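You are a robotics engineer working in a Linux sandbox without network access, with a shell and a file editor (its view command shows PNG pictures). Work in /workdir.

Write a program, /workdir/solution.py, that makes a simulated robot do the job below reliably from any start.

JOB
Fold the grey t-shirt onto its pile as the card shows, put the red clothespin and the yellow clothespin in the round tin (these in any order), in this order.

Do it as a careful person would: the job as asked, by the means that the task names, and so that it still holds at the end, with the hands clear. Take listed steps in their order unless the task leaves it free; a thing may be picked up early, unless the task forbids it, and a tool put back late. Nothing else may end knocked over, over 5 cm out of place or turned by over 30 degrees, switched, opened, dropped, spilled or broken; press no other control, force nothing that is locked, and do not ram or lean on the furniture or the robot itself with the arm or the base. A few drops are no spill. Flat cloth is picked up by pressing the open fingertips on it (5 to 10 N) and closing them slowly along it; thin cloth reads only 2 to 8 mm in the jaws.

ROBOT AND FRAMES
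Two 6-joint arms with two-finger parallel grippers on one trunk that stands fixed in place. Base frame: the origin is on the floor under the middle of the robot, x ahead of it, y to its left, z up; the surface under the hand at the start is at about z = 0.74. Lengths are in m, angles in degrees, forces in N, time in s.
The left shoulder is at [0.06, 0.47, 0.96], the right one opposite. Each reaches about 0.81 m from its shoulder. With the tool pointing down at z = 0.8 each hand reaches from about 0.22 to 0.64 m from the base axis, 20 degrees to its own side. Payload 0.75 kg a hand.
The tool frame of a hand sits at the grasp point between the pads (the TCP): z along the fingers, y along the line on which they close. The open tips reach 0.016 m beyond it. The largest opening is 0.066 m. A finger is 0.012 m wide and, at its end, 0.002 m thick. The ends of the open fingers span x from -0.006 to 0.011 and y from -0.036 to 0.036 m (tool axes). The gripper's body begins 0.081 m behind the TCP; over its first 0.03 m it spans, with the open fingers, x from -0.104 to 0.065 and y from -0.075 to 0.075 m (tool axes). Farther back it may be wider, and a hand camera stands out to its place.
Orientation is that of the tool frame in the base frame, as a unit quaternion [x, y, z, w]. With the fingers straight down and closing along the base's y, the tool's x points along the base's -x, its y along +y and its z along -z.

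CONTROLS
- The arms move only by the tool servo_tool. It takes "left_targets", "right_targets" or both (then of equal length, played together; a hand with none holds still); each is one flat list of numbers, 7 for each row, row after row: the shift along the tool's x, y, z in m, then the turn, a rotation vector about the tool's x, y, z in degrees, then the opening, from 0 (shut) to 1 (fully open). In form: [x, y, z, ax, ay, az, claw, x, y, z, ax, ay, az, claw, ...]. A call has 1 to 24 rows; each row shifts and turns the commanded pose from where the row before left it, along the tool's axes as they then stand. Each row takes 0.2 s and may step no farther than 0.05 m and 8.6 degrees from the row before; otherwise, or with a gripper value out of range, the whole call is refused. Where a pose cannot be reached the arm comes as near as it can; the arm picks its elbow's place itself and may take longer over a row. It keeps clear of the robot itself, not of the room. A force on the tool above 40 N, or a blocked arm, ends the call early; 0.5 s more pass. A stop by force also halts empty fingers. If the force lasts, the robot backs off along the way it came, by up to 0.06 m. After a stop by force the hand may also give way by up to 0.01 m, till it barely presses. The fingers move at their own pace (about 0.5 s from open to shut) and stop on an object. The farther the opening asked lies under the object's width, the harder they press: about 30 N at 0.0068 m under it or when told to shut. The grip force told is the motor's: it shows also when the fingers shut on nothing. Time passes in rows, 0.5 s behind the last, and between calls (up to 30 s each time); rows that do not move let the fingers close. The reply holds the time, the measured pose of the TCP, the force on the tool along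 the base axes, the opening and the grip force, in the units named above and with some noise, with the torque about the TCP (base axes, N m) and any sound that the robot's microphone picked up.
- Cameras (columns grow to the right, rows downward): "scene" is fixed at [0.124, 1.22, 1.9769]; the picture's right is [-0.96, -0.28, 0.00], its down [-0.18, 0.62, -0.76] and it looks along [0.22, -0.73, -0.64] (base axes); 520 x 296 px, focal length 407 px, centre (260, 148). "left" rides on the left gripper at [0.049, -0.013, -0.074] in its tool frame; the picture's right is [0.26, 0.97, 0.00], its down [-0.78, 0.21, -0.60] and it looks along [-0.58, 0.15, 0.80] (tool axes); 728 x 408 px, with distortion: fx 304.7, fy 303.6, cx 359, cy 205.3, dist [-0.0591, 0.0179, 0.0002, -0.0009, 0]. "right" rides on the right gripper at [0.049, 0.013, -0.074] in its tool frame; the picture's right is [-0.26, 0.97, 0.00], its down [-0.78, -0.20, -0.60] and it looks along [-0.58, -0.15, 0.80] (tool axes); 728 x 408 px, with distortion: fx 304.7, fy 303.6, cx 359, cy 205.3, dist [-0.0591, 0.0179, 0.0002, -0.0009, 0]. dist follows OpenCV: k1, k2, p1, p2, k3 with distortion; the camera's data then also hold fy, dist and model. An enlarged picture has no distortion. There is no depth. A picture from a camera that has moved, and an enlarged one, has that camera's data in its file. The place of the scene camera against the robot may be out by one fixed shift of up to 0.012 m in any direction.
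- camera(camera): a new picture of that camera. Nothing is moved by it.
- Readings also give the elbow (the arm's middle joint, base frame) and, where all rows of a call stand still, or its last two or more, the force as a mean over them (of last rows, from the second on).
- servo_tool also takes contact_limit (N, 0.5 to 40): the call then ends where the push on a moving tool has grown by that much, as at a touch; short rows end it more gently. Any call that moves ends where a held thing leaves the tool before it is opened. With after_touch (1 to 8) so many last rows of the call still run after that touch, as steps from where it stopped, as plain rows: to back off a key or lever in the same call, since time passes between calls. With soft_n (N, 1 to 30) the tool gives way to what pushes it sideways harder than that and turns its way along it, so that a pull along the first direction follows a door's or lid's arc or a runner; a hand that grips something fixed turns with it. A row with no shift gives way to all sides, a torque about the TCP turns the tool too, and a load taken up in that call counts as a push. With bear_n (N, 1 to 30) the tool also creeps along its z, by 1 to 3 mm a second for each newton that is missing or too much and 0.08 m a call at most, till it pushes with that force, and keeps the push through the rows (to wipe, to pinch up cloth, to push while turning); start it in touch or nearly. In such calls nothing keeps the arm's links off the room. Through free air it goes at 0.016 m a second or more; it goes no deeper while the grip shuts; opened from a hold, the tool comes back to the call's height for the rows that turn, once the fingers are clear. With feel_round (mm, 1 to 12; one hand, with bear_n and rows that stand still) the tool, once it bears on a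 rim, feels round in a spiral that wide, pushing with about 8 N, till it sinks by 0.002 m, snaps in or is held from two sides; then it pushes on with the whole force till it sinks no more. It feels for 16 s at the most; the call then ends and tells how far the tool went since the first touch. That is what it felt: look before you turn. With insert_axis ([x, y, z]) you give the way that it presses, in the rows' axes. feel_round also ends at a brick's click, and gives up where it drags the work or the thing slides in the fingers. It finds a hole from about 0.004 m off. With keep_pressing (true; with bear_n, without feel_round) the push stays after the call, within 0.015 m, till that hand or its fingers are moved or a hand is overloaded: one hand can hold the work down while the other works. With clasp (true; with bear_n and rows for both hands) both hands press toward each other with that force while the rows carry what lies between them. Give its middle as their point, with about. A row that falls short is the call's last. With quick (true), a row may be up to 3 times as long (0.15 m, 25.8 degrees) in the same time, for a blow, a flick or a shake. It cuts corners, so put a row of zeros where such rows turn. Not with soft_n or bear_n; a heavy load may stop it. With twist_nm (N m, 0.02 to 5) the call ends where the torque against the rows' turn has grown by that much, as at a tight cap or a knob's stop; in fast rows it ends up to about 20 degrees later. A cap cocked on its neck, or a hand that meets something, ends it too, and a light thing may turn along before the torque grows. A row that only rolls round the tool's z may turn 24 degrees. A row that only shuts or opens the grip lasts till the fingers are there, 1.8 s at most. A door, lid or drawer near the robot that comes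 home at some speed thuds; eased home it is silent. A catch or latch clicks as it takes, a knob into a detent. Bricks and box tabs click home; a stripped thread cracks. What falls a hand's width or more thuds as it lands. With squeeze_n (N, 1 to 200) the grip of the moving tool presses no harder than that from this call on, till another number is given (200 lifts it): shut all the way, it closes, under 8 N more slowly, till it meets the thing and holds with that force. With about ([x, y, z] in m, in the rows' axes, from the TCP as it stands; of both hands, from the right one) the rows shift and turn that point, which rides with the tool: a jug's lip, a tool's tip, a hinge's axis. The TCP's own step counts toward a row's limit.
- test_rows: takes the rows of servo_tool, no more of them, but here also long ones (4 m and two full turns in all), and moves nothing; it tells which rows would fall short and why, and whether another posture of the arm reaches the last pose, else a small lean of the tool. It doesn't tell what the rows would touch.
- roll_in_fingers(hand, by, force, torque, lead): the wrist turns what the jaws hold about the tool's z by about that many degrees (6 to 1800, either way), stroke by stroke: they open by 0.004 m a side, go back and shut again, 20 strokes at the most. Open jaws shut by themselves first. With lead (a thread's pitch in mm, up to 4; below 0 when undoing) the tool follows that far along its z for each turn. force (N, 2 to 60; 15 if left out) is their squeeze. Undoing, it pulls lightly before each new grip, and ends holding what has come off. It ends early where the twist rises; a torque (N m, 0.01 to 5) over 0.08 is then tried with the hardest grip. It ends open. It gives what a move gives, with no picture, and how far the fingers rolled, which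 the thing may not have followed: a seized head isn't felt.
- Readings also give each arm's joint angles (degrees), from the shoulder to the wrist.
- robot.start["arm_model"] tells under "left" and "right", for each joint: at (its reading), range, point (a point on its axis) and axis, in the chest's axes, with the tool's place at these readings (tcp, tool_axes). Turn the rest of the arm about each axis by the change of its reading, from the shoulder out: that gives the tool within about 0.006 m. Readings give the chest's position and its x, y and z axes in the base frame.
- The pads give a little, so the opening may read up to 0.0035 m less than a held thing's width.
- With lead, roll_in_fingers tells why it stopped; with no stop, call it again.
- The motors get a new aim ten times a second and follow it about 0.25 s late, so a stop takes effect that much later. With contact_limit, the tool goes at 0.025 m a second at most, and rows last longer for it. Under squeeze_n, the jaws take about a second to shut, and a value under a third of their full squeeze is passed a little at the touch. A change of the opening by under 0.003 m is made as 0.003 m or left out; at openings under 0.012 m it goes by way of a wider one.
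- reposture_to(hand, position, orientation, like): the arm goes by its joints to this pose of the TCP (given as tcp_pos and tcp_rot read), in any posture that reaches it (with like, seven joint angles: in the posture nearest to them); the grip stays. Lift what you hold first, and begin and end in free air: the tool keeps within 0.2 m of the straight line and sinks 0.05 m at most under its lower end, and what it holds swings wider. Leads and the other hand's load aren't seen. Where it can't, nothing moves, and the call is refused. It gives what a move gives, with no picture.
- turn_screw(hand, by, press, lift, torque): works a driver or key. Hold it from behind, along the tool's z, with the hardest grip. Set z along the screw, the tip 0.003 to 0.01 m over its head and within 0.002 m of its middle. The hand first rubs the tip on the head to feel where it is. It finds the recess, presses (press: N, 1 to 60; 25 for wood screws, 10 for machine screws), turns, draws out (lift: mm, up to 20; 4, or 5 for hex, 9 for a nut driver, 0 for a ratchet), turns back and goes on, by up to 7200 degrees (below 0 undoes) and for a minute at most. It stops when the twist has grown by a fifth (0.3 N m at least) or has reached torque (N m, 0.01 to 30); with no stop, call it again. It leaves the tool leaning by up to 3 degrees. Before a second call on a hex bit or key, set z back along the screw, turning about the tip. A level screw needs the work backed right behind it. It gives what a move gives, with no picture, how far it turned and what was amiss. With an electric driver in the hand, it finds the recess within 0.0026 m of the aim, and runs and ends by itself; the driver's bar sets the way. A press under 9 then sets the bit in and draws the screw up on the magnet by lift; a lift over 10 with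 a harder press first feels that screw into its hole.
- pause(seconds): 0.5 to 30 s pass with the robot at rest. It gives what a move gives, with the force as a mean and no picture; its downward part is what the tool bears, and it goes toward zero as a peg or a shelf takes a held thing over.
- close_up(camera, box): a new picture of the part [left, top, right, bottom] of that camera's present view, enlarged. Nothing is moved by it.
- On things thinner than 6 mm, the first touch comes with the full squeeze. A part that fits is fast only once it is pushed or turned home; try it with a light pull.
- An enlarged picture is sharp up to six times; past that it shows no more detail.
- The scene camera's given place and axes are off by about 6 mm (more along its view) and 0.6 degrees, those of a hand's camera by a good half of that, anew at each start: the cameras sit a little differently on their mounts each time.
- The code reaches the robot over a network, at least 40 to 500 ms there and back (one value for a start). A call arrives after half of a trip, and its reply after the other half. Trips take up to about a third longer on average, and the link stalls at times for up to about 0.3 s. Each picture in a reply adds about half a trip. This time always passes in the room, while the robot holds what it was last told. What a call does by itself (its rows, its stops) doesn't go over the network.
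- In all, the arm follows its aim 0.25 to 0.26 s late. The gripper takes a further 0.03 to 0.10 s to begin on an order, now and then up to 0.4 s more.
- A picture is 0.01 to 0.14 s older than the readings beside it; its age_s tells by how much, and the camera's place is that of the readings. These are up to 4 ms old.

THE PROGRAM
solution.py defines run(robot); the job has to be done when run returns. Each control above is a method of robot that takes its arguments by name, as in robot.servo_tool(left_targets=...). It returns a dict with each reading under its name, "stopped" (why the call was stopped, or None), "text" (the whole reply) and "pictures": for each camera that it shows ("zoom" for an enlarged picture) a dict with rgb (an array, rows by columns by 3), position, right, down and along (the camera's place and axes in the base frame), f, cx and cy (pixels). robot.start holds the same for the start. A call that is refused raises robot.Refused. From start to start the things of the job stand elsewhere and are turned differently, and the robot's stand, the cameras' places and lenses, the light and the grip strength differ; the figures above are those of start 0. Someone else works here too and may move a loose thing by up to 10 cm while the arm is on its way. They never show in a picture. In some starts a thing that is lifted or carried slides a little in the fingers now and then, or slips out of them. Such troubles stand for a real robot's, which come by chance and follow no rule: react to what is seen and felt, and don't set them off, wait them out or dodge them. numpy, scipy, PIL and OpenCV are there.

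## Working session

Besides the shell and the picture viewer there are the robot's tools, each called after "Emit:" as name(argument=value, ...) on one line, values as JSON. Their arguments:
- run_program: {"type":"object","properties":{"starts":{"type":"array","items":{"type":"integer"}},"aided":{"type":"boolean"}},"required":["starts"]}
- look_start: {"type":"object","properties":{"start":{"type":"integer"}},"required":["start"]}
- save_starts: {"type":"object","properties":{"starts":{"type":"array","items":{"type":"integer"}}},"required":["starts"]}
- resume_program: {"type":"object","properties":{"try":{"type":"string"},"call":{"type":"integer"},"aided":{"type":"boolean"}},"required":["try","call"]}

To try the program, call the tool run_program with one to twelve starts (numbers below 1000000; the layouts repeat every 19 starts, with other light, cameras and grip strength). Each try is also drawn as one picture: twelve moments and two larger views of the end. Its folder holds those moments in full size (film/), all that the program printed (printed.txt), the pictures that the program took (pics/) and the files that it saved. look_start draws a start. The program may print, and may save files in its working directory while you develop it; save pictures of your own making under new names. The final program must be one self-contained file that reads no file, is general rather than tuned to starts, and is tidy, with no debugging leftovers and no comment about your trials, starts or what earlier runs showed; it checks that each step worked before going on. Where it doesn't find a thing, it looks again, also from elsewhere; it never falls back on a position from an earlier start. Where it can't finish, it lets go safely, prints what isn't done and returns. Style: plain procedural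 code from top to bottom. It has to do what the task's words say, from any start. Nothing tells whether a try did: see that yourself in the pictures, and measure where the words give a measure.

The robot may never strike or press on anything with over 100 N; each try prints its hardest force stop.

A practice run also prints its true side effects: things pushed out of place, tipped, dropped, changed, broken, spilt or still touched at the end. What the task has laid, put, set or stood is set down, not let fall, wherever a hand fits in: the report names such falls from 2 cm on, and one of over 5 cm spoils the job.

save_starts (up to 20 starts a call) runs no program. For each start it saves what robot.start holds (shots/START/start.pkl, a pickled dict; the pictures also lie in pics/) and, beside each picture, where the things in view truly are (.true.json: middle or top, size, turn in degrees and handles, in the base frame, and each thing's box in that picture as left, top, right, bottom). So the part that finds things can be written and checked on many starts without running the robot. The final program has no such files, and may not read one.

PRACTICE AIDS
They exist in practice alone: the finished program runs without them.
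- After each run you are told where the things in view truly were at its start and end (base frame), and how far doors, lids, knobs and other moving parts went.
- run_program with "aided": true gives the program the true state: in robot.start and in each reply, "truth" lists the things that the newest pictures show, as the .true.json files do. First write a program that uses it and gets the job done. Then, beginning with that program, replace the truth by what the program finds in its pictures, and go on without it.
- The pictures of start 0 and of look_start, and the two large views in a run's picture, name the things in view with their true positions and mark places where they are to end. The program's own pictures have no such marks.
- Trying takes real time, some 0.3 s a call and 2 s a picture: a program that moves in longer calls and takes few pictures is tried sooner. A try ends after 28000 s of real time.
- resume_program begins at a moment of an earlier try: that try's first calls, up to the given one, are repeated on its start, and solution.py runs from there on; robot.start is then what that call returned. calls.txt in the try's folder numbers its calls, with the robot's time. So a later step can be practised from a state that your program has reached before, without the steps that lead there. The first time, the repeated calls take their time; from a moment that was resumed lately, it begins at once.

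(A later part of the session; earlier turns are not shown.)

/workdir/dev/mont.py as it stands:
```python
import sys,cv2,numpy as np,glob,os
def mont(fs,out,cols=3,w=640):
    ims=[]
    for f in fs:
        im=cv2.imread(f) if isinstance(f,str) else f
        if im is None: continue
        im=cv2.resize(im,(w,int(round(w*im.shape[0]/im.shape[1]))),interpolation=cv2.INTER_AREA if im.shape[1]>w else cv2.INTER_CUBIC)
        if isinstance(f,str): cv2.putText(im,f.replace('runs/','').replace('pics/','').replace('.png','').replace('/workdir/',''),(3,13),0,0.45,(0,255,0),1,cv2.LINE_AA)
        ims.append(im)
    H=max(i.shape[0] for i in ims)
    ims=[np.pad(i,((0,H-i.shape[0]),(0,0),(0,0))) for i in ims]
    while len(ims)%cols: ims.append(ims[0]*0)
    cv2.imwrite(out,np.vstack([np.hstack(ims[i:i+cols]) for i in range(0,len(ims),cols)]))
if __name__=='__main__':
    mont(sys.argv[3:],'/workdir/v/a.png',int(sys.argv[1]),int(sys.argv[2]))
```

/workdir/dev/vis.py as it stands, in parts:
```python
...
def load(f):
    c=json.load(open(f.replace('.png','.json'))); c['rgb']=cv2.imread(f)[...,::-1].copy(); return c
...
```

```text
truly, at the start (base frame, m): grey t-shirt middle [0.505, -0.242, 0.766], its own corners (two of the hem, then the upper outer ends) [[0.449, -0.262, 0.746], [0.478, -0.217, 0.742], [0.513, -0.276, 0.741], [0.513, -0.096, 0.747]], the middle of its top edge [0.548, -0.207, 0.742], 21% lying open; red clothespin middle [0.347, 0.102, 0.745], turned 156.0 degrees; tin top [0.634, 0.203, 0.744], turned -77.0 degrees; yellow clothespin middle [0.504, 0.162, 0.745], turned -66.0 degrees; round tin middle [0.634, 0.203, 0.765], turned -77.0 degrees
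truly, at the end (base frame, m): grey t-shirt middle [0.505, -0.242, 0.766], its own corners (two of the hem, then the upper outer ends) [[0.449, -0.262, 0.746], [0.478, -0.217, 0.742], [0.513, -0.276, 0.741], [0.513, -0.096, 0.747]], the middle of its top edge [0.548, -0.207, 0.742], 21% lying open; red clothespin middle [0.347, 0.102, 0.745], turned 156.0 degrees; tin top [0.634, 0.203, 0.744], turned -77.0 degrees; yellow clothespin middle [0.504, 0.162, 0.745], turned -66.0 degrees; folded grey t-shirt middle [0.481, -0.56, 0.771], turned -100.0 degrees; folded grey t-shirt middle [0.479, -0.562, 0.75], turned -103.0 degrees
0.6  0. ] F=[0.3, 1.0, 3.9] op=0.066 gf=0.1 stop=None
#95 pic right real=2.2
#96 t=151.8 real=6.2 right p=[ 0.3484 -0.0178  1.0982] err=[  4.622    2.9519 -10.2548] rot=[-0.9  0.3  0.3] F=[14.8, 17.0, 9.2] op=0.066 gf=0.0 stop=None
#98 pic right real=1.9
#99 t=157.6 real=6.2 right p=[ 0.3907 -0.1424  1.1082] err=[ 2.4792  0.4511 -6.3598] rot=[-0.6  0.5 -0.3] F=[7.9, 6.0, 2.8] op=0.066 gf=0.0 stop=None
#101 pic right real=2.3
#102 t=161.5 real=4.0 right p=[ 0.4035 -0.098   0.8943] err=[1.7047 0.5819 3.5894] rot=[ 0.6 -0.9  0.3] F=[0.4, -0.8, 2.8] op=0.066 gf=0.0 stop=None
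#104 pic right real=2.0
#105 t=165.8 real=4.0 right p=[ 0.3091 -0.045   1.1055] err=[ 0.079  -1.7065 -0.8933] rot=[-0.2 -0.6  0.2] F=[-6.7, -12.5, -7.8] op=0.066 gf=0.0 stop=None
#107 pic right real=2.2
#108 t=169.2 real=2.7 right p=[ 0.3019 -0.193   1.1737] err=[ 0.7684  3.8865 -5.1136] rot=[0.  0.1 0.2] F=[7.1, 9.7, 7.1] op=0.066 gf=0.0 stop=None
#110 pic right real=3.0
#111 t=173.4 real=4.7 right p=[0.2933 0.0668 0.9139] err=[2.1879 0.2281 3.1497] rot=[ 0.4 -0.5  0.1] F=[0.1, 0.7, 4.5] op=0.066 gf=0.2 stop=None
#113 pic right real=1.9
#114 t=177.3 real=3.3 right p=[0.4675 0.0521 0.8589] err=[1.7585 1.485  4.0532] rot=[-0.2 -0.6  0.1] F=[2.2, 1.0, 3.9] op=0.066 gf=0.1 stop=None
#116 pic right real=1.6
#117 t=183.1 real=5.7 right p=[ 0.4324 -0.0671  0.8997] err=[ 0.9182 -0.9827  6.7135] rot=[ 0.1 -0.5 -0.1] F=[0.7, 0.8, 3.1] op=0.066 gf=0.1 stop=None
#119 pic right real=2.0
#120 t=188.8 real=5.1 right p=[0.3416 0.0354 0.9058] err=[0.4093 0.726  3.9163] rot=[ 0.1 -0.8  0.3] F=[-0.9, 1.5, 4.8] op=0.066 gf=0.1 stop=None
#122 pic right real=1.7
#123 t=193.8 real=5.2 right p=[ 0.3728 -0.1348  1.0752] err=[-0.9563  2.0096 -4.6395] rot=[-0.2  0.3  0.1] F=[7.7, 8.2, 1.9] op=0.066 gf=0.1 stop=None
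#125 pic right real=1.8
#126 t=199.0 real=5.7 right p=[ 0.3547 -0.2792  1.1676] err=[ 0.0797 -1.8392 -5.0111] rot=[-0.2  0.7  0.4] F=[0.4, 1.1, -4.9] op=0.066 gf=0.1 stop=None
#128 pic right real=1.9
#129 t=204.4 real=5.9 right p=[ 0.3861 -0.0934  0.9426] err=[-0.1517 -0.4085  5.705 ] rot=[ 0.6 -0.6 -0.3] F=[0.6, 0.3, 4.2] op=0.066 gf=0.1 stop=None
#131 pic right real=1.9
#132 t=209.8 real=5.1 right p=[0.3682 0.0378 0.9005] err=[ 0.6312 -0.4709  4.8442] rot=[-0.1 -0.6  0.4] F=[0.2, 1.2, 3.1] op=0.066 gf=0.0 stop=None
#134 pic right real=1.8
#135 t=215.1 real=5.8 right p=[ 0.3095 -0.4683  1.0573] err=[-0.5  1.7 -2.7] rot=[ 1.  -0.   0.1] F=[7.3, -1.0, 4.7] op=0.066 gf=0.0 stop=None
total 435.251816034317

start 0: the program ran to its end; ended at 77 s after 31 calls; force stops 0; side effects: none; picture: runs/004_start0/film.png
truly, at the start (base frame, m): grey t-shirt middle [0.518, -0.031, 0.766], its own corners (two of the hem, then the upper outer ends) [[0.459, -0.032, 0.746], [0.501, 0.002, 0.742], [0.515, -0.066, 0.741], [0.571, 0.105, 0.747]], the middle of its top edge [0.57, -0.011, 0.742], 20% lying open; red clothespin middle [0.389, 0.09, 0.745], turned 71.0 degrees; tin top [0.56, 0.301, 0.744], turned -118.0 degrees; yellow clothespin middle [0.484, 0.137, 0.745], turned -85.0 degrees; round tin middle [0.56, 0.301, 0.765], turned -118.0 degrees
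truly, at the end (base frame, m): grey t-shirt middle [0.345, 0.029, 0.755], its own corners (two of the hem, then the upper outer ends) [[0.511, -0.004, 0.745], [0.31, -0.192, 0.742], [0.368, -0.174, 0.744], [0.332, 0.303, 0.749]], the middle of its top edge [0.426, 0.079, 0.746], 37% lying open; red clothespin middle [0.315, 0.517, 0.745], turned -179.0 degrees; tin top [0.661, 0.491, 0.744], turned -96.0 degrees; yellow clothespin middle [0.411, 0.517, 0.745], turned -2.0 degrees
95668564358226 (np.float64(8.400000000000011), 0)
#20 t=63.7 real=210.3 right p=[0.421  0.0511 0.7652] err=[ 3.6832 12.9838 27.0299] rot=[ 2.4 -1.5  0.2] F=[-5.0, -5.0, 18.5] op=0.0072 gf=5.0 stop=None
#21 t=67.7 real=98.7 left p=[0.5523 0.258  1.1532] err=[ -7.7 -12.   -6.8] rot=[-0.7  0.7 -1.6] F=[-15.1, 3.4, -10.8] op=0.0026 gf=29.8 stop=None
#21 t=67.7 real=98.7 right p=[ 0.5526 -0.2554  1.1617] err=[-7.4 14.6  1.7] rot=[0.9 0.4 1.6] F=[-17.6, -3.5, -13.8] op=0.0023 gf=26.3 stop=None
#22 pic scene real=2.6
SHIRT hemA [ 0.569 -0.042  0.896] hemB [ 0.59  -0.272  1.065] slvB [ 0.591 -0.237  1.001] slvA [0.556 0.271 1.147] neck [0.578 0.027 1.002] open 0.18 top 1.156
#23 t=68.8 real=23.5 left p=[0.5518 0.2638 1.1433] err=[ -8.2 -26.2 -16.7] rot=[-0.6  1.5 -2.5] F=[21.2, -16.5, 13.3] op=0.0026 gf=30.0 stop=None
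#23 t=68.8 real=23.5 right p=[ 0.5539 -0.2644  1.1488] err=[ -6.1  25.6 -11.2] rot=[0.7 1.6 2.7] F=[20.2, 15.1, 11.8] op=0.0023 gf=26.4 stop=None
#24 pic scene real=3.2
SHIRT hemA [ 0.595 -0.044  0.895] hemB [ 0.59  -0.281  1.051] slvB [ 0.596 -0.235  0.994] slvA [0.556 0.277 1.137] neck [0.586 0.026 1.001] open 0.18 top 1.147
dist 0.5656111738641663
#25 t=69.9 real=27.4 left p=[0.5497 0.2686 1.1427] err=[-10.3 -36.4 -17.3] rot=[-1.   1.6 -3.6] F=[21.1, -17.5, 12.1] op=0.0026 gf=29.6 stop=None
#25 t=69.9 real=27.4 right p=[ 0.5513 -0.2713  1.1484] err=[ -8.7  33.7 -11.6] rot=[1.1 1.7 3.9] F=[21.8, 16.8, 11.2] op=0.0023 gf=26.5 stop=None
#26 pic scene real=4.2
SHIRT hemA [ 0.586 -0.048  0.902] hemB [ 0.589 -0.284  1.051] slvB [ 0.592 -0.234  0.998] slvA [0.554 0.282 1.136] neck [0.581 0.025 1.008] open 0.19 top 1.148
dist 0.5734160793001883
#27 t=73.4 real=146.6 left p=[0.3201 0.2718 0.7757] err=[  0.1 -18.2   0.7] rot=[-1.7 -1.5 -1. ] F=[3.1, -12.2, 3.8] op=0.0026 gf=30.1 stop=None
#27 t=73.4 real=146.6 right p=[ 0.3228 -0.2732  0.7829] err=[ 2.8 16.8  7.9] rot=[ 1.9 -1.4  1.1] F=[2.9, 11.3, 4.5] op=0.0023 gf=26.1 stop=None
#28 t=77.0 real=68.0 left p=[0.4752 0.1999 1.1412] err=[-4.8 -0.1 -8.8] rot=[-0.1  0.4 -0.2] F=[-12.2, 8.3, -10.2] op=0.0658 gf=0.1 stop=None
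#28 t=77.0 real=68.0 right p=[ 0.4799 -0.2033  1.1513] err=[-0.1 -3.3  1.3] rot=[0.6 0.2 0.2] F=[-9.9, -7.6, -9.0] op=0.0661 gf=0.1 stop=None
#29 pic scene real=1.7
SHIRT hemA [ 0.511 -0.004  0.745] hemB [ 0.31  -0.192  0.742] slvB [ 0.368 -0.174  0.744] slvA [0.332 0.303 0.749] neck [0.426 0.079 0.746] open 0.37 top 0.787
#30 pic left real=3.5
#31 pic right real=1.4
total 1064.101608991623

start 9: the program ran to its end; ended at 78 s after 29 calls; force stops 0; side effects: none; picture: runs/004_start9/film.png
truly, at the start (base frame, m): grey t-shirt middle [0.545, -0.155, 0.766], its own corners (two of the hem, then the upper outer ends) [[0.502, -0.196, 0.746], [0.51, -0.143, 0.742], [0.566, -0.183, 0.741], [0.491, -0.019, 0.747]], the middle of its top edge [0.569, -0.105, 0.742], 21% lying open; red clothespin middle [0.351, -0.019, 0.745], turned -1.0 degrees; tin top [0.588, 0.106, 0.744], turned -57.0 degrees; yellow clothespin middle [0.318, 0.235, 0.745], turned 120.0 degrees; round tin middle [0.588, 0.106, 0.765], turned -57.0 degrees
truly, at the end (base frame, m): grey t-shirt middle [0.386, -0.064, 0.753], its own corners (two of the hem, then the upper outer ends) [[0.408, 0.048, 0.765], [0.368, 0.179, 0.761], [0.484, 0.063, 0.741], [0.324, -0.281, 0.783]], the middle of its top edge [0.465, -0.19, 0.743], 45% lying open; red clothespin middle [0.312, 0.436, 0.745], turned 2.0 degrees; yellow clothespin middle [0.407, 0.437, 0.745], turned 180.0 degrees
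0.742 ] 186.02557500836667 (np.float64(6.999999999999982), 0)
#18 t=60.7 real=128.4 left p=[ 0.4069 -0.0503  0.7629] err=[  3.8338 -10.7251  24.709 ] rot=[-1.9 -1.5 -0.2] F=[-0.9, -0.7, 15.9] op=0.0018 gf=21.0 stop=None
#19 t=64.8 real=102.4 left p=[0.5535 0.2602 1.1624] err=[-6.5 -9.8  2.4] rot=[-0.8  0.5 -1.1] F=[-10.3, 1.9, -6.9] op=0.0018 gf=21.4 stop=None
#19 t=64.8 real=102.4 right p=[ 0.5562 -0.2608  1.1575] err=[-3.8  9.2 -2.5] rot=[0.8 0.8 1.2] F=[-19.5, -5.4, -14.3] op=0.0029 gf=25.4 stop=None
#20 pic scene real=6.1
SHIRT hemA [0.603 0.081 1.01 ] hemB [0.598 0.201 1.061] slvB [0.523 0.057 0.807] slvA [ 0.557 -0.244  1.148] neck [ 0.567 -0.187  0.921] open 0.21 top 1.158
#21 t=66.3 real=27.0 left p=[0.5546 0.2694 1.1514] err=[ -5.4 -20.6  -8.6] rot=[-0.7  1.4 -1.9] F=[22.7, -14.1, 13.7] op=0.0018 gf=21.2 stop=None
#21 t=66.3 real=27.0 right p=[ 0.5582 -0.2694  1.1465] err=[ -1.8  20.6 -13.5] rot=[0.7 2.  2.2] F=[23.5, 14.3, 14.3] op=0.0029 gf=25.6 stop=None
#22 pic scene real=5.4
SHIRT hemA [0.607 0.081 1.01 ] hemB [0.6   0.206 1.054] slvB [0.542 0.063 0.806] slvA [ 0.559 -0.253  1.137] neck [ 0.573 -0.187  0.914] open 0.21 top 1.148
dist 0.468242458561801
#23 t=67.9 real=19.8 left p=[0.5544 0.2772 1.151 ] err=[ -5.6 -27.8  -9. ] rot=[-0.9  1.6 -2.9] F=[23.1, -15.5, 13.3] op=0.0018 gf=21.2 stop=None
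#23 t=67.9 real=19.8 right p=[ 0.5553 -0.2776  1.1472] err=[ -4.7  27.4 -12.8] rot=[1.1 2.1 3. ] F=[23.4, 15.8, 13.7] op=0.0029 gf=25.3 stop=None
#24 pic scene real=4.3
SHIRT hemA [0.605 0.081 1.019] hemB [0.601 0.211 1.055] slvB [0.531 0.063 0.816] slvA [ 0.556 -0.26   1.138] neck [ 0.566 -0.188  0.919] open 0.22 top 1.15
dist 0.48036964933267795
#25 t=71.5 real=102.8 left p=[0.3254 0.279  0.7829] err=[  5.4 -11.    7.9] rot=[-1.2 -1.2 -0.8] F=[3.5, -7.9, 3.1] op=0.0018 gf=20.5 stop=None
#25 t=71.5 real=102.8 right p=[ 0.3227 -0.2768  0.7808] err=[ 2.7 13.2  5.8] rot=[ 1.5 -0.7  0.6] F=[2.8, 7.5, 4.3] op=0.0029 gf=25.1 stop=None
#26 t=77.2 real=83.0 left p=[0.4802 0.2016 1.1535] err=[0.2 1.6 3.5] rot=[-0.1 -0.1 -0.1] F=[-12.0, 7.5, -10.9] op=0.0659 gf=0.1 stop=None
#26 t=77.2 real=83.0 right p=[ 0.4818 -0.1996  1.147 ] err=[ 1.8  0.4 -3. ] rot=[0.3 0.6 0. ] F=[-13.8, -8.1, -10.3] op=0.0659 gf=0.0 stop=None
#27 pic scene real=2.3
SHIRT hemA [0.408 0.048 0.765] hemB [0.368 0.179 0.761] slvB [0.484 0.063 0.741] slvA [ 0.324 -0.281  0.783] neck [ 0.465 -0.19   0.743] open 0.45 top 0.784
#28 pic left real=4.1
#29 pic right real=2.7
total 993.2475395202637

start 12: the program ran to its end; ended at 70 s after 30 calls; force stops 0; side effects: none; picture: runs/004_start12/film.png
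truly, at the start (base frame, m): grey t-shirt middle [0.509, -0.125, 0.766], its own corners (two of the hem, then the upper outer ends) [[0.449, -0.123, 0.746], [0.493, -0.091, 0.742], [0.504, -0.16, 0.741], [0.569, 0.008, 0.747]], the middle of its top edge [0.561, -0.108, 0.742], 20% lying open; red clothespin middle [0.337, 0.134, 0.745], turned -138.0 degrees; tin top [0.53, 0.222, 0.744], turned -105.0 degrees; yellow clothespin middle [0.326, 0.21, 0.745], turned -6.0 degrees; round tin middle [0.53, 0.222, 0.765], turned -105.0 degrees
truly, at the end (base frame, m): grey t-shirt middle [0.361, -0.308, 0.762], its own corners (two of the hem, then the upper outer ends) [[0.428, -0.22, 0.742], [0.401, -0.175, 0.742], [0.434, -0.288, 0.741], [0.312, -0.337, 0.784]], the middle of its top edge [0.388, -0.319, 0.764], 24% lying open
=[ 0.4072 -0.1799  0.8074] err=[-1.4034  2.6036 72.3185] rot=[0.7 0.2 0.3] F=[-11.1, 20.1, 3.5] op=0.0389 gf=0.1 stop=None
#20 t=61.1 real=23.9 left p=[ 0.4096 -0.1855  0.8831] err=[-150.4 -455.5 -276.9] rot=[-29.6  -0.1  -5.6] F=[-3.1, 5.9, 2.3] op=0.0 gf=26.2 stop=None
#20 t=61.1 real=23.9 right p=[ 0.4175 -0.3393  1.0797] err=[-142.5  -69.3  -80.3] rot=[-7.8 22.   0.1] F=[-2.3, -0.8, 0.5] op=0.003 gf=25.0 stop=None
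#21 pic scene real=4.9
SHIRT hemA [ 0.428 -0.214  0.742] hemB [ 0.401 -0.175  0.742] slvB [ 0.434 -0.288  0.741] slvA [ 0.428 -0.326  1.065] neck [ 0.42  -0.275  0.84 ] open 0.16 top 1.08
#22 t=62.4 real=22.5 left p=[ 0.4094 -0.1669  0.8521] err=[-150.6 -456.9 -307.9] rot=[-28.1   1.   -5.6] F=[14.1, -26.1, -5.1] op=0.0 gf=25.4 stop=None
#22 t=62.4 real=22.5 right p=[ 0.422  -0.3582  1.0777] err=[-138.   -68.2  -82.3] rot=[-8.  22.6 -0. ] F=[8.6, 2.7, 2.9] op=0.003 gf=25.7 stop=None
#23 pic scene real=4.8
SHIRT hemA [ 0.428 -0.213  0.742] hemB [ 0.401 -0.175  0.742] slvB [ 0.434 -0.288  0.741] slvA [ 0.432 -0.345  1.063] neck [ 0.426 -0.28   0.844] open 0.17 top 1.078
dist 0.3645572657347539
#24 t=63.8 real=24.0 left p=[ 0.4116 -0.1526  0.8437] err=[-148.4 -457.6 -316.3] rot=[-28.1   1.   -5.7] F=[13.8, -24.0, -5.1] op=0.0 gf=25.6 stop=None
#24 t=63.8 real=24.0 right p=[ 0.4231 -0.3743  1.079 ] err=[-136.9  -69.3  -81. ] rot=[-8.1 22.9 -0. ] F=[12.5, 3.7, 2.3] op=0.003 gf=25.2 stop=None
#25 pic scene real=5.1
SHIRT hemA [ 0.428 -0.218  0.742] hemB [ 0.401 -0.175  0.742] slvB [ 0.434 -0.288  0.741] slvA [ 0.433 -0.36   1.064] neck [ 0.431 -0.292  0.847] open 0.17 top 1.08
dist 0.37273717281752305
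#26 t=65.3 real=31.1 left p=[ 0.3577 -0.1937  0.7937] err=[  37.7 -483.7   18.7] rot=[-37.4 -16.9  -1.8] F=[-10.4, 22.0, 4.3] op=0.0 gf=25.8 stop=None
#26 t=65.3 real=31.1 right p=[ 0.3356 -0.3816  1.023 ] err=[ 15.6 -91.6 248. ] rot=[-1.2  5.8  0. ] F=[8.8, 2.2, 2.2] op=0.003 gf=24.6 stop=None
#27 t=68.6 real=72.4 left p=[ 0.356  -0.078   0.9779] err=[-124.  -278.  -172.1] rot=[-24.8 -13.1 -15.3] F=[7.2, -13.4, -3.5] op=0.0659 gf=0.1 stop=None
#27 t=68.6 real=72.4 right p=[ 0.4056 -0.3604  1.2189] err=[ -74.4 -160.4   68.9] rot=[-11.4  12.9  17.6] F=[-13.0, -3.4, -16.5] op=0.0659 gf=0.0 stop=None
#28 pic scene real=1.9
SHIRT hemA [ 0.428 -0.22   0.742] hemB [ 0.401 -0.175  0.742] slvB [ 0.434 -0.288  0.741] slvA [ 0.312 -0.337  0.784] neck [ 0.388 -0.319  0.764] open 0.24 top 0.817
#29 pic left real=3.0
#30 pic right real=2.9
total 997.6276400089264

start 15: the program ran to its end; ended at 88 s after 29 calls; force stops 1, the hardest at 40 N; side effects: none; picture: runs/004_start15/film.png
truly, at the start (base frame, m): grey t-shirt middle [0.487, -0.145, 0.766], its own corners (two of the hem, then the upper outer ends) [[0.446, -0.188, 0.746], [0.452, -0.134, 0.742], [0.51, -0.171, 0.741], [0.428, -0.011, 0.747]], the middle of its top edge [0.509, -0.094, 0.742], 20% lying open; red clothespin middle [0.473, 0.084, 0.745], turned -177.0 degrees; tin top [0.494, 0.266, 0.744], turned -67.0 degrees; yellow clothespin middle [0.316, 0.286, 0.745], turned -157.0 degrees; round tin middle [0.494, 0.266, 0.765], turned -67.0 degrees
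truly, at the end (base frame, m): grey t-shirt middle [0.385, -0.02, 0.752], its own corners (two of the hem, then the upper outer ends) [[0.46, 0.042, 0.746], [0.315, 0.267, 0.746], [0.524, 0.097, 0.741], [0.3, -0.257, 0.764]], the middle of its top edge [0.45, -0.163, 0.742], 45% lying open; yellow clothespin middle [0.408, 0.476, 0.745], turned 175.0 degrees
3 -0.014   0.742 ] 180.8343455755468 (np.float64(4.20000000000006), 0)
#18 t=68.4 real=328.3 left p=[ 0.4262 -0.0189  0.7619] err=[ 8.8969 -4.0884 23.7263] rot=[-0.8 -3.2 -0.4] F=[4.3, -7.8, 14.9] op=0.0062 gf=6.2 stop=None
#19 t=72.7 real=115.0 left p=[0.5521 0.2646 1.1733] err=[-7.9 -5.4 13.3] rot=[ 0.4 -1.5 -0.6] F=[-5.7, 1.3, -4.0] op=0.0022 gf=21.3 stop=None
#19 t=72.7 real=115.0 right p=[ 0.5613 -0.2676  1.1556] err=[ 1.3  2.4 -4.4] rot=[0.5 0.4 0.1] F=[-19.8, -6.7, -13.6] op=0.0028 gf=14.3 stop=None
#20 pic scene real=7.0
SHIRT hemA [0.598 0.049 0.947] hemB [0.55  0.27  1.151] slvB [0.558 0.091 0.822] slvA [ 0.561 -0.251  1.146] neck [ 0.604 -0.163  0.925] open 0.19 top 1.164
#21 t=74.4 real=21.0 left p=[0.5556 0.2797 1.1611] err=[ -4.4 -10.3   1.1] rot=[ 0.5 -0.5 -0.9] F=[22.7, -10.7, 13.2] op=0.0022 gf=20.9 stop=None
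#21 t=74.4 real=21.0 right p=[ 0.5642 -0.2792  1.1443] err=[  4.2  10.8 -15.7] rot=[0.3 1.5 0.7] F=[22.7, 10.0, 11.8] op=0.0028 gf=14.7 stop=None
#22 pic scene real=3.8
SHIRT hemA [0.597 0.044 0.95 ] hemB [0.556 0.279 1.14 ] slvB [0.58  0.093 0.822] slvA [ 0.564 -0.263  1.134] neck [ 0.608 -0.162  0.921] open 0.19 top 1.153
dist 0.542092243073077
#23 t=76.2 real=58.1 left p=[0.5526 0.2905 1.1602] err=[ -7.4 -14.5   0.2] rot=[ 0.4 -0.4 -1.5] F=[21.3, -11.5, 12.7] op=0.0022 gf=20.9 stop=None
#23 t=76.2 real=58.1 right p=[ 0.5632 -0.2899  1.1441] err=[  3.2  15.1 -15.9] rot=[0.4 1.7 1.2] F=[23.0, 10.5, 12.9] op=0.0028 gf=14.9 stop=None
#24 pic scene real=6.2
SHIRT hemA [0.59  0.035 0.952] hemB [0.555 0.289 1.139] slvB [0.576 0.089 0.826] slvA [ 0.562 -0.274  1.134] neck [ 0.597 -0.167  0.924] open 0.19 top 1.148
dist 0.5630657155252838
#25 t=80.4 real=51.7 left p=[0.332  0.2912 0.787 ] err=[12.   1.2 12. ] rot=[-0.2 -3.  -0.1] F=[2.1, -3.2, 5.2] op=0.0022 gf=21.2 stop=None
#25 t=80.4 real=51.7 right p=[ 0.3242 -0.2806  0.7778] err=[4.2 9.4 2.8] rot=[ 0.8 -0.5  0.3] F=[2.4, 2.3, 4.7] op=0.0031 gf=15.0 stop=None
#26 t=86.0 real=41.0 left p=[0.4712 0.2009 1.1609] err=[-8.8  0.9 10.9] rot=[ 0.2 -1.8 -0.3] F=[-12.1, 7.4, -11.2] op=0.066 gf=0.2 stop=None
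#26 t=86.0 real=41.0 right p=[ 0.4862 -0.1998  1.146 ] err=[ 6.2  0.2 -4. ] rot=[ 0.1  0.3 -0.4] F=[-15.0, -8.6, -12.5] op=0.066 gf=0.0 stop=None
#27 pic scene real=1.7
SHIRT hemA [0.46  0.042 0.746] hemB [0.315 0.267 0.746] slvB [0.524 0.097 0.741] slvA [ 0.3   -0.257  0.764] neck [ 0.45  -0.163  0.742] open 0.45 top 0.787
#28 pic left real=1.7
#29 pic right real=1.2
total 1153.6720759868622

start 16: the program ran to its end; ended at 70 s after 30 calls; force stops 1, the hardest at 40 N; side effects: none; picture: runs/004_start16/film.png
truly, at the start (base frame, m): grey t-shirt middle [0.488, -0.127, 0.766], its own corners (two of the hem, then the upper outer ends) [[0.431, -0.145, 0.746], [0.462, -0.101, 0.742], [0.495, -0.162, 0.741], [0.5, 0.018, 0.747]], the middle of its top edge [0.531, -0.093, 0.742], 20% lying open; red clothespin middle [0.353, 0.315, 0.745], turned 38.0 degrees; tin top [0.597, 0.161, 0.744], turned -80.0 degrees; yellow clothespin middle [0.423, 0.179, 0.745], turned -116.0 degrees; round tin middle [0.597, 0.161, 0.765], turned -80.0 degrees
truly, at the end (base frame, m): grey t-shirt middle [0.377, 0.028, 0.766], its own corners (two of the hem, then the upper outer ends) [[0.387, -0.029, 0.774], [0.431, 0.013, 0.741], [0.437, -0.117, 0.741], [0.408, 0.169, 0.741]], the middle of its top edge [0.419, 0.093, 0.763], 23% lying open; red clothespin middle [0.313, 0.404, 0.745], turned -2.0 degrees; tin top [0.66, 0.386, 0.744], turned -60.0 degrees; yellow clothespin middle [0.408, 0.405, 0.745], turned -2.0 degrees
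013 0.742] slvB [ 0.432 -0.082  0.777] slvA [ 0.432 -0.012  1.296] neck [ 0.51  -0.008  1.035] open 0.13 top 1.296
#22 t=59.0 real=21.0 left p=[0.637  0.3825 0.8628] err=[  77.    92.5 -297.2] rot=[-10.3  24.   78.8] F=[27.4, -4.2, -1.8] op=0.0 gf=21.5 stop=None
#22 t=59.0 real=21.0 right p=[ 0.4283 -0.0426  1.2747] err=[-131.7  247.4  114.7] rot=[ 41.9 -16.1   6.9] F=[12.7, 14.3, 11.4] op=0.0029 gf=27.2 stop=None
#23 pic scene real=3.9
SHIRT hemA [ 0.421 -0.08   0.875] hemB [0.432 0.013 0.742] slvB [ 0.436 -0.106  0.765] slvA [ 0.436 -0.026  1.283] neck [ 0.512 -0.022  1.021] open 0.14 top 1.283
dist 0.5424186574962184
#24 t=60.3 real=21.9 left p=[0.6248 0.3859 0.8685] err=[  64.8   80.9 -291.5] rot=[-10.6  23.6  78.8] F=[25.0, -4.0, -1.8] op=0.0 gf=20.9 stop=None
#24 t=60.3 real=21.9 right p=[ 0.4311 -0.0545  1.2651] err=[-128.9  250.5  105.1] rot=[ 41.9 -15.9   6.9] F=[12.3, 12.4, 10.0] op=0.0029 gf=27.2 stop=None
#25 pic scene real=3.6
SHIRT hemA [ 0.421 -0.094  0.866] hemB [0.432 0.013 0.742] slvB [ 0.435 -0.121  0.756] slvA [ 0.439 -0.038  1.273] neck [ 0.514 -0.036  1.01 ] open 0.14 top 1.273
dist 0.53348945631568
#26 t=62.8 real=58.0 left p=[0.5882 0.2084 0.757 ] err=[268.2 -81.6 -18. ] rot=[-7.8 10.2 80.3] F=[15.3, -6.2, 1.6] op=0.0 gf=0.1 stop=stopped in row 9 (left hand): the force on the tool passed its limit at 40 N (the readings are from after the stop); the commanded pose is now the measured one
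#26 t=62.8 real=58.0 right p=[0.356  0.0811 1.0953] err=[ 36.  371.1 320.3] rot=[ 46.5 -27.2   3.2] F=[8.8, 14.8, 3.1] op=0.0029 gf=27.3 stop=stopped in row 9 (left hand): the force on the tool passed its limit at 40 N (the readings are from after the stop); the commanded pose is now the measured one
t: 62.8
 [-0.0001, -0.0001, 1.0]]
stops so far: 1, the hardest at 40 N
stopped in row 9 (left hand): the force on the tool passed its limit at 40 N (the readings are from after the stop); the commanded pose is now the measured one
#27 t=68.9 real=84.6 left p=[0.4741 0.2033 1.1486] err=[-5.9  3.3 -1.4] rot=[ 0.  -0.2  0.4] F=[-10.7, 7.3, -7.7] op=0.0637 gf=0.1 stop=None
#27 t=68.9 real=84.6 right p=[ 0.4766 -0.2089  1.1538] err=[-3.4 -8.9  3.8] rot=[1.7 0.2 0.2] F=[-10.6, -7.3, -8.5] op=0.0659 gf=0.1 stop=None
#28 pic scene real=2.0
SHIRT hemA [ 0.387 -0.029  0.774] hemB [0.431 0.013 0.741] slvB [ 0.437 -0.117  0.741] slvA [0.408 0.169 0.741] neck [0.419 0.093 0.763] open 0.23 top 0.825
#29 pic left real=2.3
#30 pic right real=3.5
total 867.3973226547241

start 18: the program ran to its end; ended at 87 s after 31 calls; force stops 0; side effects: none; picture: runs/004_start18/film.png
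truly, at the start (base frame, m): grey t-shirt middle [0.493, -0.131, 0.766], its own corners (two of the hem, then the upper outer ends) [[0.446, -0.168, 0.746], [0.459, -0.116, 0.742], [0.511, -0.16, 0.741], [0.451, 0.009, 0.747]], the middle of its top edge [0.521, -0.083, 0.742], 20% lying open; red clothespin middle [0.358, 0.235, 0.745], turned 57.0 degrees; tin top [0.57, 0.186, 0.744], turned -69.0 degrees; yellow clothespin middle [0.416, 0.139, 0.745], turned -12.0 degrees; round tin middle [0.57, 0.186, 0.765], turned -69.0 degrees
truly, at the end (base frame, m): grey t-shirt middle [0.373, -0.011, 0.751], its own corners (two of the hem, then the upper outer ends) [[0.47, 0.035, 0.762], [0.321, 0.275, 0.744], [0.47, 0.11, 0.741], [0.321, -0.293, 0.761]], the middle of its top edge [0.436, -0.147, 0.742], 40% lying open; red clothespin middle [0.311, 0.457, 0.745], turned -176.0 degrees; yellow clothespin middle [0.41, 0.456, 0.745], turned 4.0 degrees
.024   0.742 ] 182.62908188563867 (np.float64(4.20000000000006), 0)
#20 t=65.5 real=131.3 left p=[ 0.4223 -0.0287  0.7562] err=[10.3453 -3.9081 18.0263] rot=[-1.  -1.4  0.5] F=[10.7, -12.9, 12.4] op=0.0034 gf=33.0 stop=None
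#21 t=69.7 real=105.1 left p=[0.5581 0.2692 1.1612] err=[-1.9 -0.8  1.2] rot=[-0.3  0.4 -0.2] F=[-18.3, 6.1, -13.8] op=0.0029 gf=32.9 stop=None
#21 t=69.7 real=105.1 right p=[ 0.5567 -0.2672  1.159 ] err=[-3.3  2.8 -1. ] rot=[0.7 0.7 0.5] F=[-14.4, -4.3, -9.0] op=0.0025 gf=32.8 stop=None
#22 pic scene real=7.1
SHIRT hemA [0.599 0.038 0.94 ] hemB [0.557 0.283 1.151] slvB [0.543 0.107 0.838] slvA [ 0.552 -0.258  1.16 ] neck [ 0.578 -0.154  0.927] open 0.17 top 1.164
#23 t=71.4 real=23.9 left p=[0.5606 0.2795 1.151 ] err=[  0.6 -10.5  -9. ] rot=[-0.1  1.5 -1. ] F=[23.2, -11.6, 13.7] op=0.0029 gf=33.2 stop=None
#23 t=71.4 real=23.9 right p=[ 0.5607 -0.2786  1.1486] err=[  0.7  11.4 -11.4] rot=[0.5 1.7 1. ] F=[23.1, 11.0, 13.6] op=0.0025 gf=32.4 stop=None
#24 pic scene real=6.6
SHIRT hemA [0.593 0.038 0.942] hemB [0.56  0.293 1.14 ] slvB [0.557 0.108 0.837] slvA [ 0.557 -0.269  1.15 ] neck [ 0.58  -0.155  0.924] open 0.16 top 1.154
dist 0.562096966723714
#25 t=73.0 real=24.2 left p=[0.5594 0.2887 1.1509] err=[ -0.6 -16.3  -9.1] rot=[-0.3  1.6 -1.6] F=[21.8, -13.1, 13.4] op=0.0029 gf=33.3 stop=None
#25 t=73.0 real=24.2 right p=[ 0.56   -0.2875  1.1489] err=[  0.   17.5 -11.1] rot=[0.9 1.7 1.8] F=[23.2, 11.4, 12.9] op=0.0025 gf=32.9 stop=None
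#26 pic scene real=5.9
SHIRT hemA [0.592 0.039 0.952] hemB [0.56  0.302 1.139] slvB [0.553 0.107 0.847] slvA [ 0.556 -0.278  1.151] neck [ 0.578 -0.155  0.932] open 0.15 top 1.154
dist 0.5801379146375455
#27 t=76.9 real=113.4 left p=[0.325  0.2844 0.7832] err=[ 5.  -5.6  8.2] rot=[-0.7 -0.9 -0.5] F=[1.9, -3.4, 4.0] op=0.0029 gf=33.6 stop=None
#27 t=76.9 real=113.4 right p=[ 0.3241 -0.2838  0.7812] err=[4.1 6.2 6.2] rot=[ 1.2 -0.7  0.4] F=[2.6, 3.6, 2.9] op=0.0025 gf=32.8 stop=None
#28 t=85.9 real=137.4 left p=[0.4791 0.2015 1.151 ] err=[-0.9  1.5  1. ] rot=[-0.1  0.1  0.1] F=[-12.2, 8.2, -10.9] op=0.0659 gf=0.1 stop=None
#28 t=85.9 real=137.4 right p=[ 0.4806 -0.1992  1.151 ] err=[0.6 0.8 1. ] rot=[0.5 0.3 0.1] F=[-11.9, -8.0, -10.7] op=0.0655 gf=0.0 stop=None
#29 pic scene real=1.8
SHIRT hemA [0.47  0.035 0.762] hemB [0.321 0.275 0.744] slvB [0.47  0.11  0.741] slvA [ 0.321 -0.293  0.761] neck [ 0.436 -0.147  0.742] open 0.4 top 0.782
#30 pic left real=2.0
#31 pic right real=1.9
total 1080.1245033740997

start 6: the program ran to its end; ended at 73 s after 30 calls; force stops 1, the hardest at 40 N; side effects: none; picture: runs/004_start6/film.png
truly, at the start (base frame, m): grey t-shirt middle [0.471, -0.2, 0.766], its own corners (two of the hem, then the upper outer ends) [[0.419, -0.229, 0.746], [0.441, -0.18, 0.742], [0.485, -0.233, 0.741], [0.455, -0.055, 0.747]], the middle of its top edge [0.508, -0.158, 0.742], 20% lying open; red clothespin middle [0.265, 0.316, 0.745], turned -11.0 degrees; tin top [0.456, 0.117, 0.744], turned -61.0 degrees; yellow clothespin middle [0.334, 0.075, 0.745], turned 91.0 degrees; round tin middle [0.456, 0.117, 0.765], turned -61.0 degrees; folded grey t-shirt middle [0.419, -0.459, 0.771], turned -86.0 degrees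; folded grey t-shirt middle [0.418, -0.453, 0.75], turned -89.0 degrees
truly, at the end (base frame, m): grey t-shirt middle [0.5, -0.288, 0.762], its own corners (two of the hem, then the upper outer ends) [[0.524, -0.325, 0.75], [0.44, -0.078, 0.742], [0.492, -0.223, 0.741], [0.305, -0.283, 0.753]], the middle of its top edge [0.549, -0.268, 0.78], 31% lying open; red clothespin middle [0.255, 0.221, 0.745], turned -25.0 degrees; yellow clothespin middle [0.408, 0.405, 0.745], turned 171.0 degrees; round tin middle [0.548, 0.366, 0.765], turned -29.0 degrees
, 0.0, 1.0]]
stops so far: 1, the hardest at 40 N
stopped in row 9 (left hand): the force on the tool passed its limit at 40 N (the readings are from after the stop); the commanded pose is now the measured one
#20 t=60.8 real=93.4 left p=[0.555  0.2768 1.1631] err=[-5.   6.8  3.1] rot=[-0.6  0.3  0.6] F=[-14.9, 5.8, -11.2] op=0.0 gf=19.6 stop=None
#20 t=60.8 real=93.4 right p=[ 0.5555 -0.272   1.1683] err=[-4.5 -2.   8.3] rot=[ 0.9 -0.2  0.3] F=[-16.2, -6.7, -12.5] op=0.0027 gf=22.2 stop=None
#21 pic scene real=4.4
SHIRT hemA [ 0.514 -0.328  0.776] hemB [ 0.434 -0.075  0.743] slvB [ 0.489 -0.223  0.742] slvA [ 0.556 -0.259  1.166] neck [ 0.632 -0.238  0.917] open 0.22 top 1.167
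#22 t=62.2 real=20.0 left p=[0.5588 0.2944 1.1523] err=[-1.2  4.4 -7.7] rot=[-0.1  1.3  0.7] F=[21.4, -7.6, 13.2] op=0.0 gf=19.5 stop=None
#22 t=62.2 real=20.0 right p=[ 0.5613 -0.2906  1.1553] err=[ 1.3 -0.6 -4.7] rot=[0.5 1.  0.1] F=[21.6, 7.5, 12.0] op=0.0027 gf=22.2 stop=None
#23 pic scene real=2.5
SHIRT hemA [ 0.523 -0.328  0.76 ] hemB [ 0.435 -0.075  0.743] slvB [ 0.49  -0.223  0.741] slvA [ 0.562 -0.277  1.152] neck [ 0.649 -0.264  0.905] open 0.23 top 1.153
dist 0.47351240744039635
#24 t=63.6 real=30.0 left p=[0.5602 0.3087 1.1519] err=[ 0.2  3.7 -8.1] rot=[-0.1  1.3  0.5] F=[21.3, -7.9, 12.4] op=0.0 gf=19.6 stop=None
#24 t=63.6 real=30.0 right p=[ 0.5606 -0.3043  1.1538] err=[ 0.6  0.7 -6.2] rot=[0.5 1.  0.1] F=[21.9, 7.0, 11.5] op=0.0027 gf=22.4 stop=None
#25 pic scene real=5.5
SHIRT hemA [ 0.522 -0.33   0.759] hemB [ 0.437 -0.077  0.742] slvB [ 0.492 -0.223  0.741] slvA [ 0.561 -0.291  1.151] neck [ 0.648 -0.274  0.905] open 0.24 top 1.152
dist 0.4779675721217916
#26 t=67.5 real=99.2 left p=[0.3197 0.2891 0.7798] err=[-0.3 -0.9  4.8] rot=[-1.  -0.6  0.4] F=[1.1, -1.1, 5.2] op=0.0 gf=20.1 stop=None
#26 t=67.5 real=99.2 right p=[ 0.3239 -0.2821  0.7807] err=[3.9 7.9 5.7] rot=[ 1.4 -1.4  0. ] F=[-1.1, 0.2, 3.4] op=0.0027 gf=22.5 stop=None
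#27 t=71.6 real=32.0 left p=[0.4773 0.2071 1.1514] err=[-2.7  7.1  1.4] rot=[-0.5  0.   0.5] F=[-12.1, 7.9, -11.2] op=0.0659 gf=0.2 stop=None
#27 t=71.6 real=32.0 right p=[ 0.4721 -0.2026  1.1609] err=[-7.9 -2.6 10.9] rot=[ 1.  -0.6  0.3] F=[-12.2, -7.6, -9.8] op=0.0659 gf=0.1 stop=None
#28 pic scene real=1.4
SHIRT hemA [ 0.524 -0.325  0.75 ] hemB [ 0.44  -0.078  0.742] slvB [ 0.492 -0.223  0.741] slvA [ 0.305 -0.283  0.753] neck [ 0.549 -0.268  0.78 ] open 0.31 top 0.814
#29 pic left real=2.6
#30 pic right real=2.5
total 974.5478012561798

start 11: the program ran to its end; ended at 71 s after 30 calls; force stops 1, the hardest at 40 N; side effects: none; picture: runs/004_start11/film.png
truly, at the start (base frame, m): grey t-shirt middle [0.633, -0.266, 0.766], its own corners (two of the hem, then the upper outer ends) [[0.584, -0.3, 0.746], [0.6, -0.249, 0.742], [0.65, -0.297, 0.741], [0.602, -0.123, 0.747]], the middle of its top edge [0.665, -0.22, 0.742], 20% lying open; red clothespin middle [0.403, 0.067, 0.745], turned 99.0 degrees; yellow clothespin middle [0.305, 0.034, 0.745], turned -60.0 degrees; folded grey t-shirt middle [0.492, -0.518, 0.771], turned -72.0 degrees; folded grey t-shirt middle [0.49, -0.509, 0.75], turned -75.0 degrees; round tin middle [0.675, 0.164, 0.765], turned -56.0 degrees
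truly, at the end (base frame, m): grey t-shirt middle [0.348, 0.003, 0.753], its own corners (two of the hem, then the upper outer ends) [[0.37, 0.053, 0.744], [0.34, 0.303, 0.745], [0.507, 0.11, 0.741], [0.317, -0.263, 0.743]], the middle of its top edge [0.415, -0.15, 0.742], 42% lying open; red clothespin middle [0.304, 0.371, 0.745], turned 177.0 degrees; yellow clothespin middle [0.406, 0.375, 0.745], turned -4.0 degrees
 measured one
t: 55.7
 0.0, 1.0]]
stops so far: 1, the hardest at 40 N
stopped in row 14 (left hand): the force on the tool passed its limit at 40 N (the readings are from after the stop); the commanded pose is now the measured one
#20 t=60.0 real=114.5 left p=[0.5565 0.2684 1.1616] err=[-3.5 -1.6  1.6] rot=[-1.   0.6 -0.6] F=[-19.4, 6.2, -14.0] op=0.0025 gf=6.9 stop=None
#20 t=60.0 real=114.5 right p=[ 0.5593 -0.2686  1.1642] err=[-0.7  1.4  4.2] rot=[ 0.7 -0.4  0.2] F=[-17.1, -5.5, -12.8] op=0.0025 gf=28.8 stop=None
#21 pic scene real=3.5
SHIRT hemA [0.526 0.033 0.947] hemB [0.562 0.286 1.15 ] slvB [0.542 0.087 0.825] slvA [ 0.567 -0.257  1.15 ] neck [ 0.585 -0.175  0.932] open 0.19 top 1.165
#22 t=61.5 real=37.7 left p=[0.5585 0.2801 1.1517] err=[-1.5 -9.9 -8.3] rot=[-0.6  1.6 -1.3] F=[23.2, -11.1, 14.2] op=0.0025 gf=6.3 stop=None
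#22 t=61.5 real=37.7 right p=[ 0.5628 -0.2797  1.152 ] err=[ 2.8 10.3 -8. ] rot=[0.5 1.  0.7] F=[22.2, 11.2, 13.3] op=0.0026 gf=28.4 stop=None
#23 pic scene real=6.7
SHIRT hemA [0.535 0.032 0.952] hemB [0.565 0.297 1.141] slvB [0.56  0.091 0.824] slvA [ 0.571 -0.268  1.138] neck [ 0.585 -0.174  0.926] open 0.18 top 1.153
dist 0.5650398216055218
#24 t=62.9 real=28.1 left p=[0.5562 0.2899 1.1513] err=[ -3.8 -15.1  -8.7] rot=[-0.8  1.6 -1.9] F=[22.4, -12.6, 13.8] op=0.0025 gf=6.7 stop=None
#24 t=62.9 real=28.1 right p=[ 0.5603 -0.2897  1.1519] err=[ 0.3 15.3 -8.1] rot=[0.8 1.  1.2] F=[21.0, 12.7, 12.3] op=0.0026 gf=28.2 stop=None
#25 pic scene real=5.2
SHIRT hemA [0.544 0.032 0.961] hemB [0.568 0.305 1.139] slvB [0.553 0.093 0.832] slvA [ 0.568 -0.278  1.138] neck [ 0.575 -0.173  0.932] open 0.18 top 1.152
dist 0.5830008576323022
#26 t=66.4 real=76.2 left p=[0.3218 0.2843 0.7851] err=[ 1.8 -5.7 10.1] rot=[-1.2 -0.8 -0.1] F=[1.8, -4.5, 4.1] op=0.0025 gf=6.5 stop=None
#26 t=66.4 real=76.2 right p=[ 0.328  -0.2854  0.7834] err=[8.  4.6 8.4] rot=[ 1.2 -1.2 -0.3] F=[1.4, 3.3, 4.5] op=0.0026 gf=28.3 stop=None
#27 t=70.5 real=35.5 left p=[0.4755 0.2047 1.1525] err=[-4.5  4.7  2.5] rot=[-0.7  0.5 -0.3] F=[-13.4, 7.4, -10.2] op=0.066 gf=0.0 stop=None
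#27 t=70.5 real=35.5 right p=[ 0.4821 -0.2035  1.1558] err=[ 2.1 -3.5  5.8] rot=[ 0.6 -0.3 -0.4] F=[-11.3, -7.6, -8.9] op=0.0658 gf=0.0 stop=None
#28 pic scene real=2.2
SHIRT hemA [0.37  0.053 0.744] hemB [0.34  0.303 0.745] slvB [0.507 0.11  0.741] slvA [ 0.317 -0.263  0.743] neck [ 0.415 -0.15   0.742] open 0.42 top 0.781
#29 pic left real=4.6
#30 pic right real=3.0
total 891.4668095111847
```

```bash
cd /workdir; grep total runs/004*/printed.txt
```

```text
runs/004_start0/printed.txt:total 1064.101608991623
runs/004_start1/printed.txt:total 449.34049677848816
runs/004_start11/printed.txt:total 891.4668095111847
runs/004_start12/printed.txt:total 997.6276400089264
runs/004_start13/printed.txt:total 435.251816034317
runs/004_start15/printed.txt:total 1153.6720759868622
runs/004_start16/printed.txt:total 867.3973226547241
runs/004_start18/printed.txt:total 1080.1245033740997
runs/004_start4/printed.txt:total 477.2763366699219
runs/004_start6/printed.txt:total 974.5478012561798
runs/004_start8/printed.txt:total 451.44226598739624
runs/004_start9/printed.txt:total 993.2475395202637
```

```bash
cd /workdir; for d in runs/004*; do echo $d $(stat -c %y $d/solution.py $d/pics/000_left.png $d/log.pkl $d/film.png | cut -c12-19); done; python3 -c "
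import sys; sys.path.insert(0,'dev')
from base import *
import re,glob
for k in (8,12,16,6,11,15,0,9,18):
  for i,(name,kk,r,c) in enumerate(pickle.load(open(f'runs/004_start{k}/log.pkl','rb'))):
    ls=[l for l in r['text'].split('\n') if not re.match(r'(t:|left_|right_|chest|(left|right) joints allow|stops so)',l)]
    if name=='servo_tool' and ls and not(k==8 and i>102): print(k,i+1,[l[:330] for l in ls])
"
```

```text
runs/004_start0 16:26:23 00:00:00 16:44:08 00:00:00
runs/004_start1 16:24:30 00:00:00 16:32:00 00:00:00
runs/004_start11 16:26:24 00:00:00 16:41:16 00:00:00
runs/004_start12 16:24:35 00:00:00 16:41:13 00:00:00
runs/004_start13 16:26:24 00:00:00 16:33:40 00:00:00
runs/004_start15 16:26:26 00:00:00 16:45:40 00:00:00
runs/004_start16 16:24:38 00:00:00 16:39:06 00:00:00
runs/004_start18 16:26:33 00:00:00 16:44:34 00:00:00
runs/004_start4 16:24:29 00:00:00 16:32:28 00:00:00
runs/004_start6 16:24:38 00:00:00 16:40:53 00:00:00
runs/004_start8 16:24:37 00:00:00 16:32:09 00:00:00
runs/004_start9 16:26:36 00:00:00 16:43:10 00:00:00
8 99 ['right hand out of reach, approached as far as the arm can: row 7 (row 7: the arm is stretched; short by 0.004 m and 1.0 degrees)']
8 102 ['right hand out of reach, approached as far as the arm can: row 1 (row 1: the arm is stretched; short by 0.008 m and 0.0 degrees)']
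12 9 ['left hand out of reach, approached as far as the arm can: row 16 (row 16: joint 2 at its end (1 is at the shoulder); short by 0.005 m and 0.0 degrees)']
12 19 ['left hand out of reach, approached as far as the arm can: row 11 (row 11: joint 2 at its end (1 is at the shoulder); short by 0.019 m and 0.0 degrees)']
12 20 ['left hand out of reach, approached as far as the arm can: row 3 (row 3: joint 2 at its end (1 is at the shoulder); short by 0.04 m and 0.0 degrees)']
12 26 ['left hand out of reach, approached as far as the arm can: row 3 (row 3: joint 2 at its end (1 is at the shoulder); short by 0.008 m and 0.0 degrees)']
12 27 ['right hand out of reach, approached as far as the arm can: row 10 (row 10: joint 5 at its end (1 is at the shoulder); short by 0.022 m and 2.0 degrees)']
16 10 ['left hand out of reach, approached as far as the arm can: row 1 (row 1: joint 2 at its end (1 is at the shoulder); short by 0.037 m and 1.0 degrees)']
16 16 ['left hand out of reach, approached as far as the arm can: row 2 (row 2: the arm is stretched; short by 0.019 m and 3.0 degrees)']
16 19 ['left hand out of reach, approached as far as the arm can: row 1 (row 1: the arm is stretched; short by 0.032 m and 7.0 degrees)']
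16 20 ['left hand out of reach, approached as far as the arm can: row 1 (row 1: the arm is stretched; short by 0.025 m and 0.0 degrees)']
16 26 ['left hand out of reach, approached as far as the arm can: row 9 (row 9: joint 2 at its end (1 is at the shoulder); short by 0.034 m and 2.0 degrees)', 'stopped in row 9 (left hand): the force on the tool passed its limit at 40 N (the readings are from after the stop); the commanded pose is now the measured one']
6 9 ['left hand out of reach, approached as far as the arm can: row 14 (row 14: joint 2 at its end (1 is at the shoulder); short by 0.005 m and 0.0 degrees)']
6 19 ['stopped in row 9 (left hand): the force on the tool passed its limit at 40 N (the readings are from after the stop); the commanded pose is now the measured one']
11 19 ['stopped in row 14 (left hand): the force on the tool passed its limit at 40 N (the readings are from after the stop); the commanded pose is now the measured one']
15 8 ['left hand out of reach, approached as far as the arm can: row 15 (row 15: joint 2 at its end (1 is at the shoulder); short by 0.02 m and 0.0 degrees)']
15 9 ['stopped in row 2 (left hand): the force on the tool passed its limit at 40 N (the readings are from after the stop); the commanded pose is now the measured one']
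0 10 ['left hand out of reach, approached as far as the arm can: row 14 (row 14: the arm is stretched; short by 0.008 m and 0.0 degrees)']
```

```bash
cd /workdir; fs=""; for k in 18 15 11; do fs="$fs $(ls runs/004_start$k/pics/*png | tail -9 | sed -n '1,2p;3p;7,9p')"; done; python3 dev/mont.py 3 660 $fs
```

```text
(no output)
```

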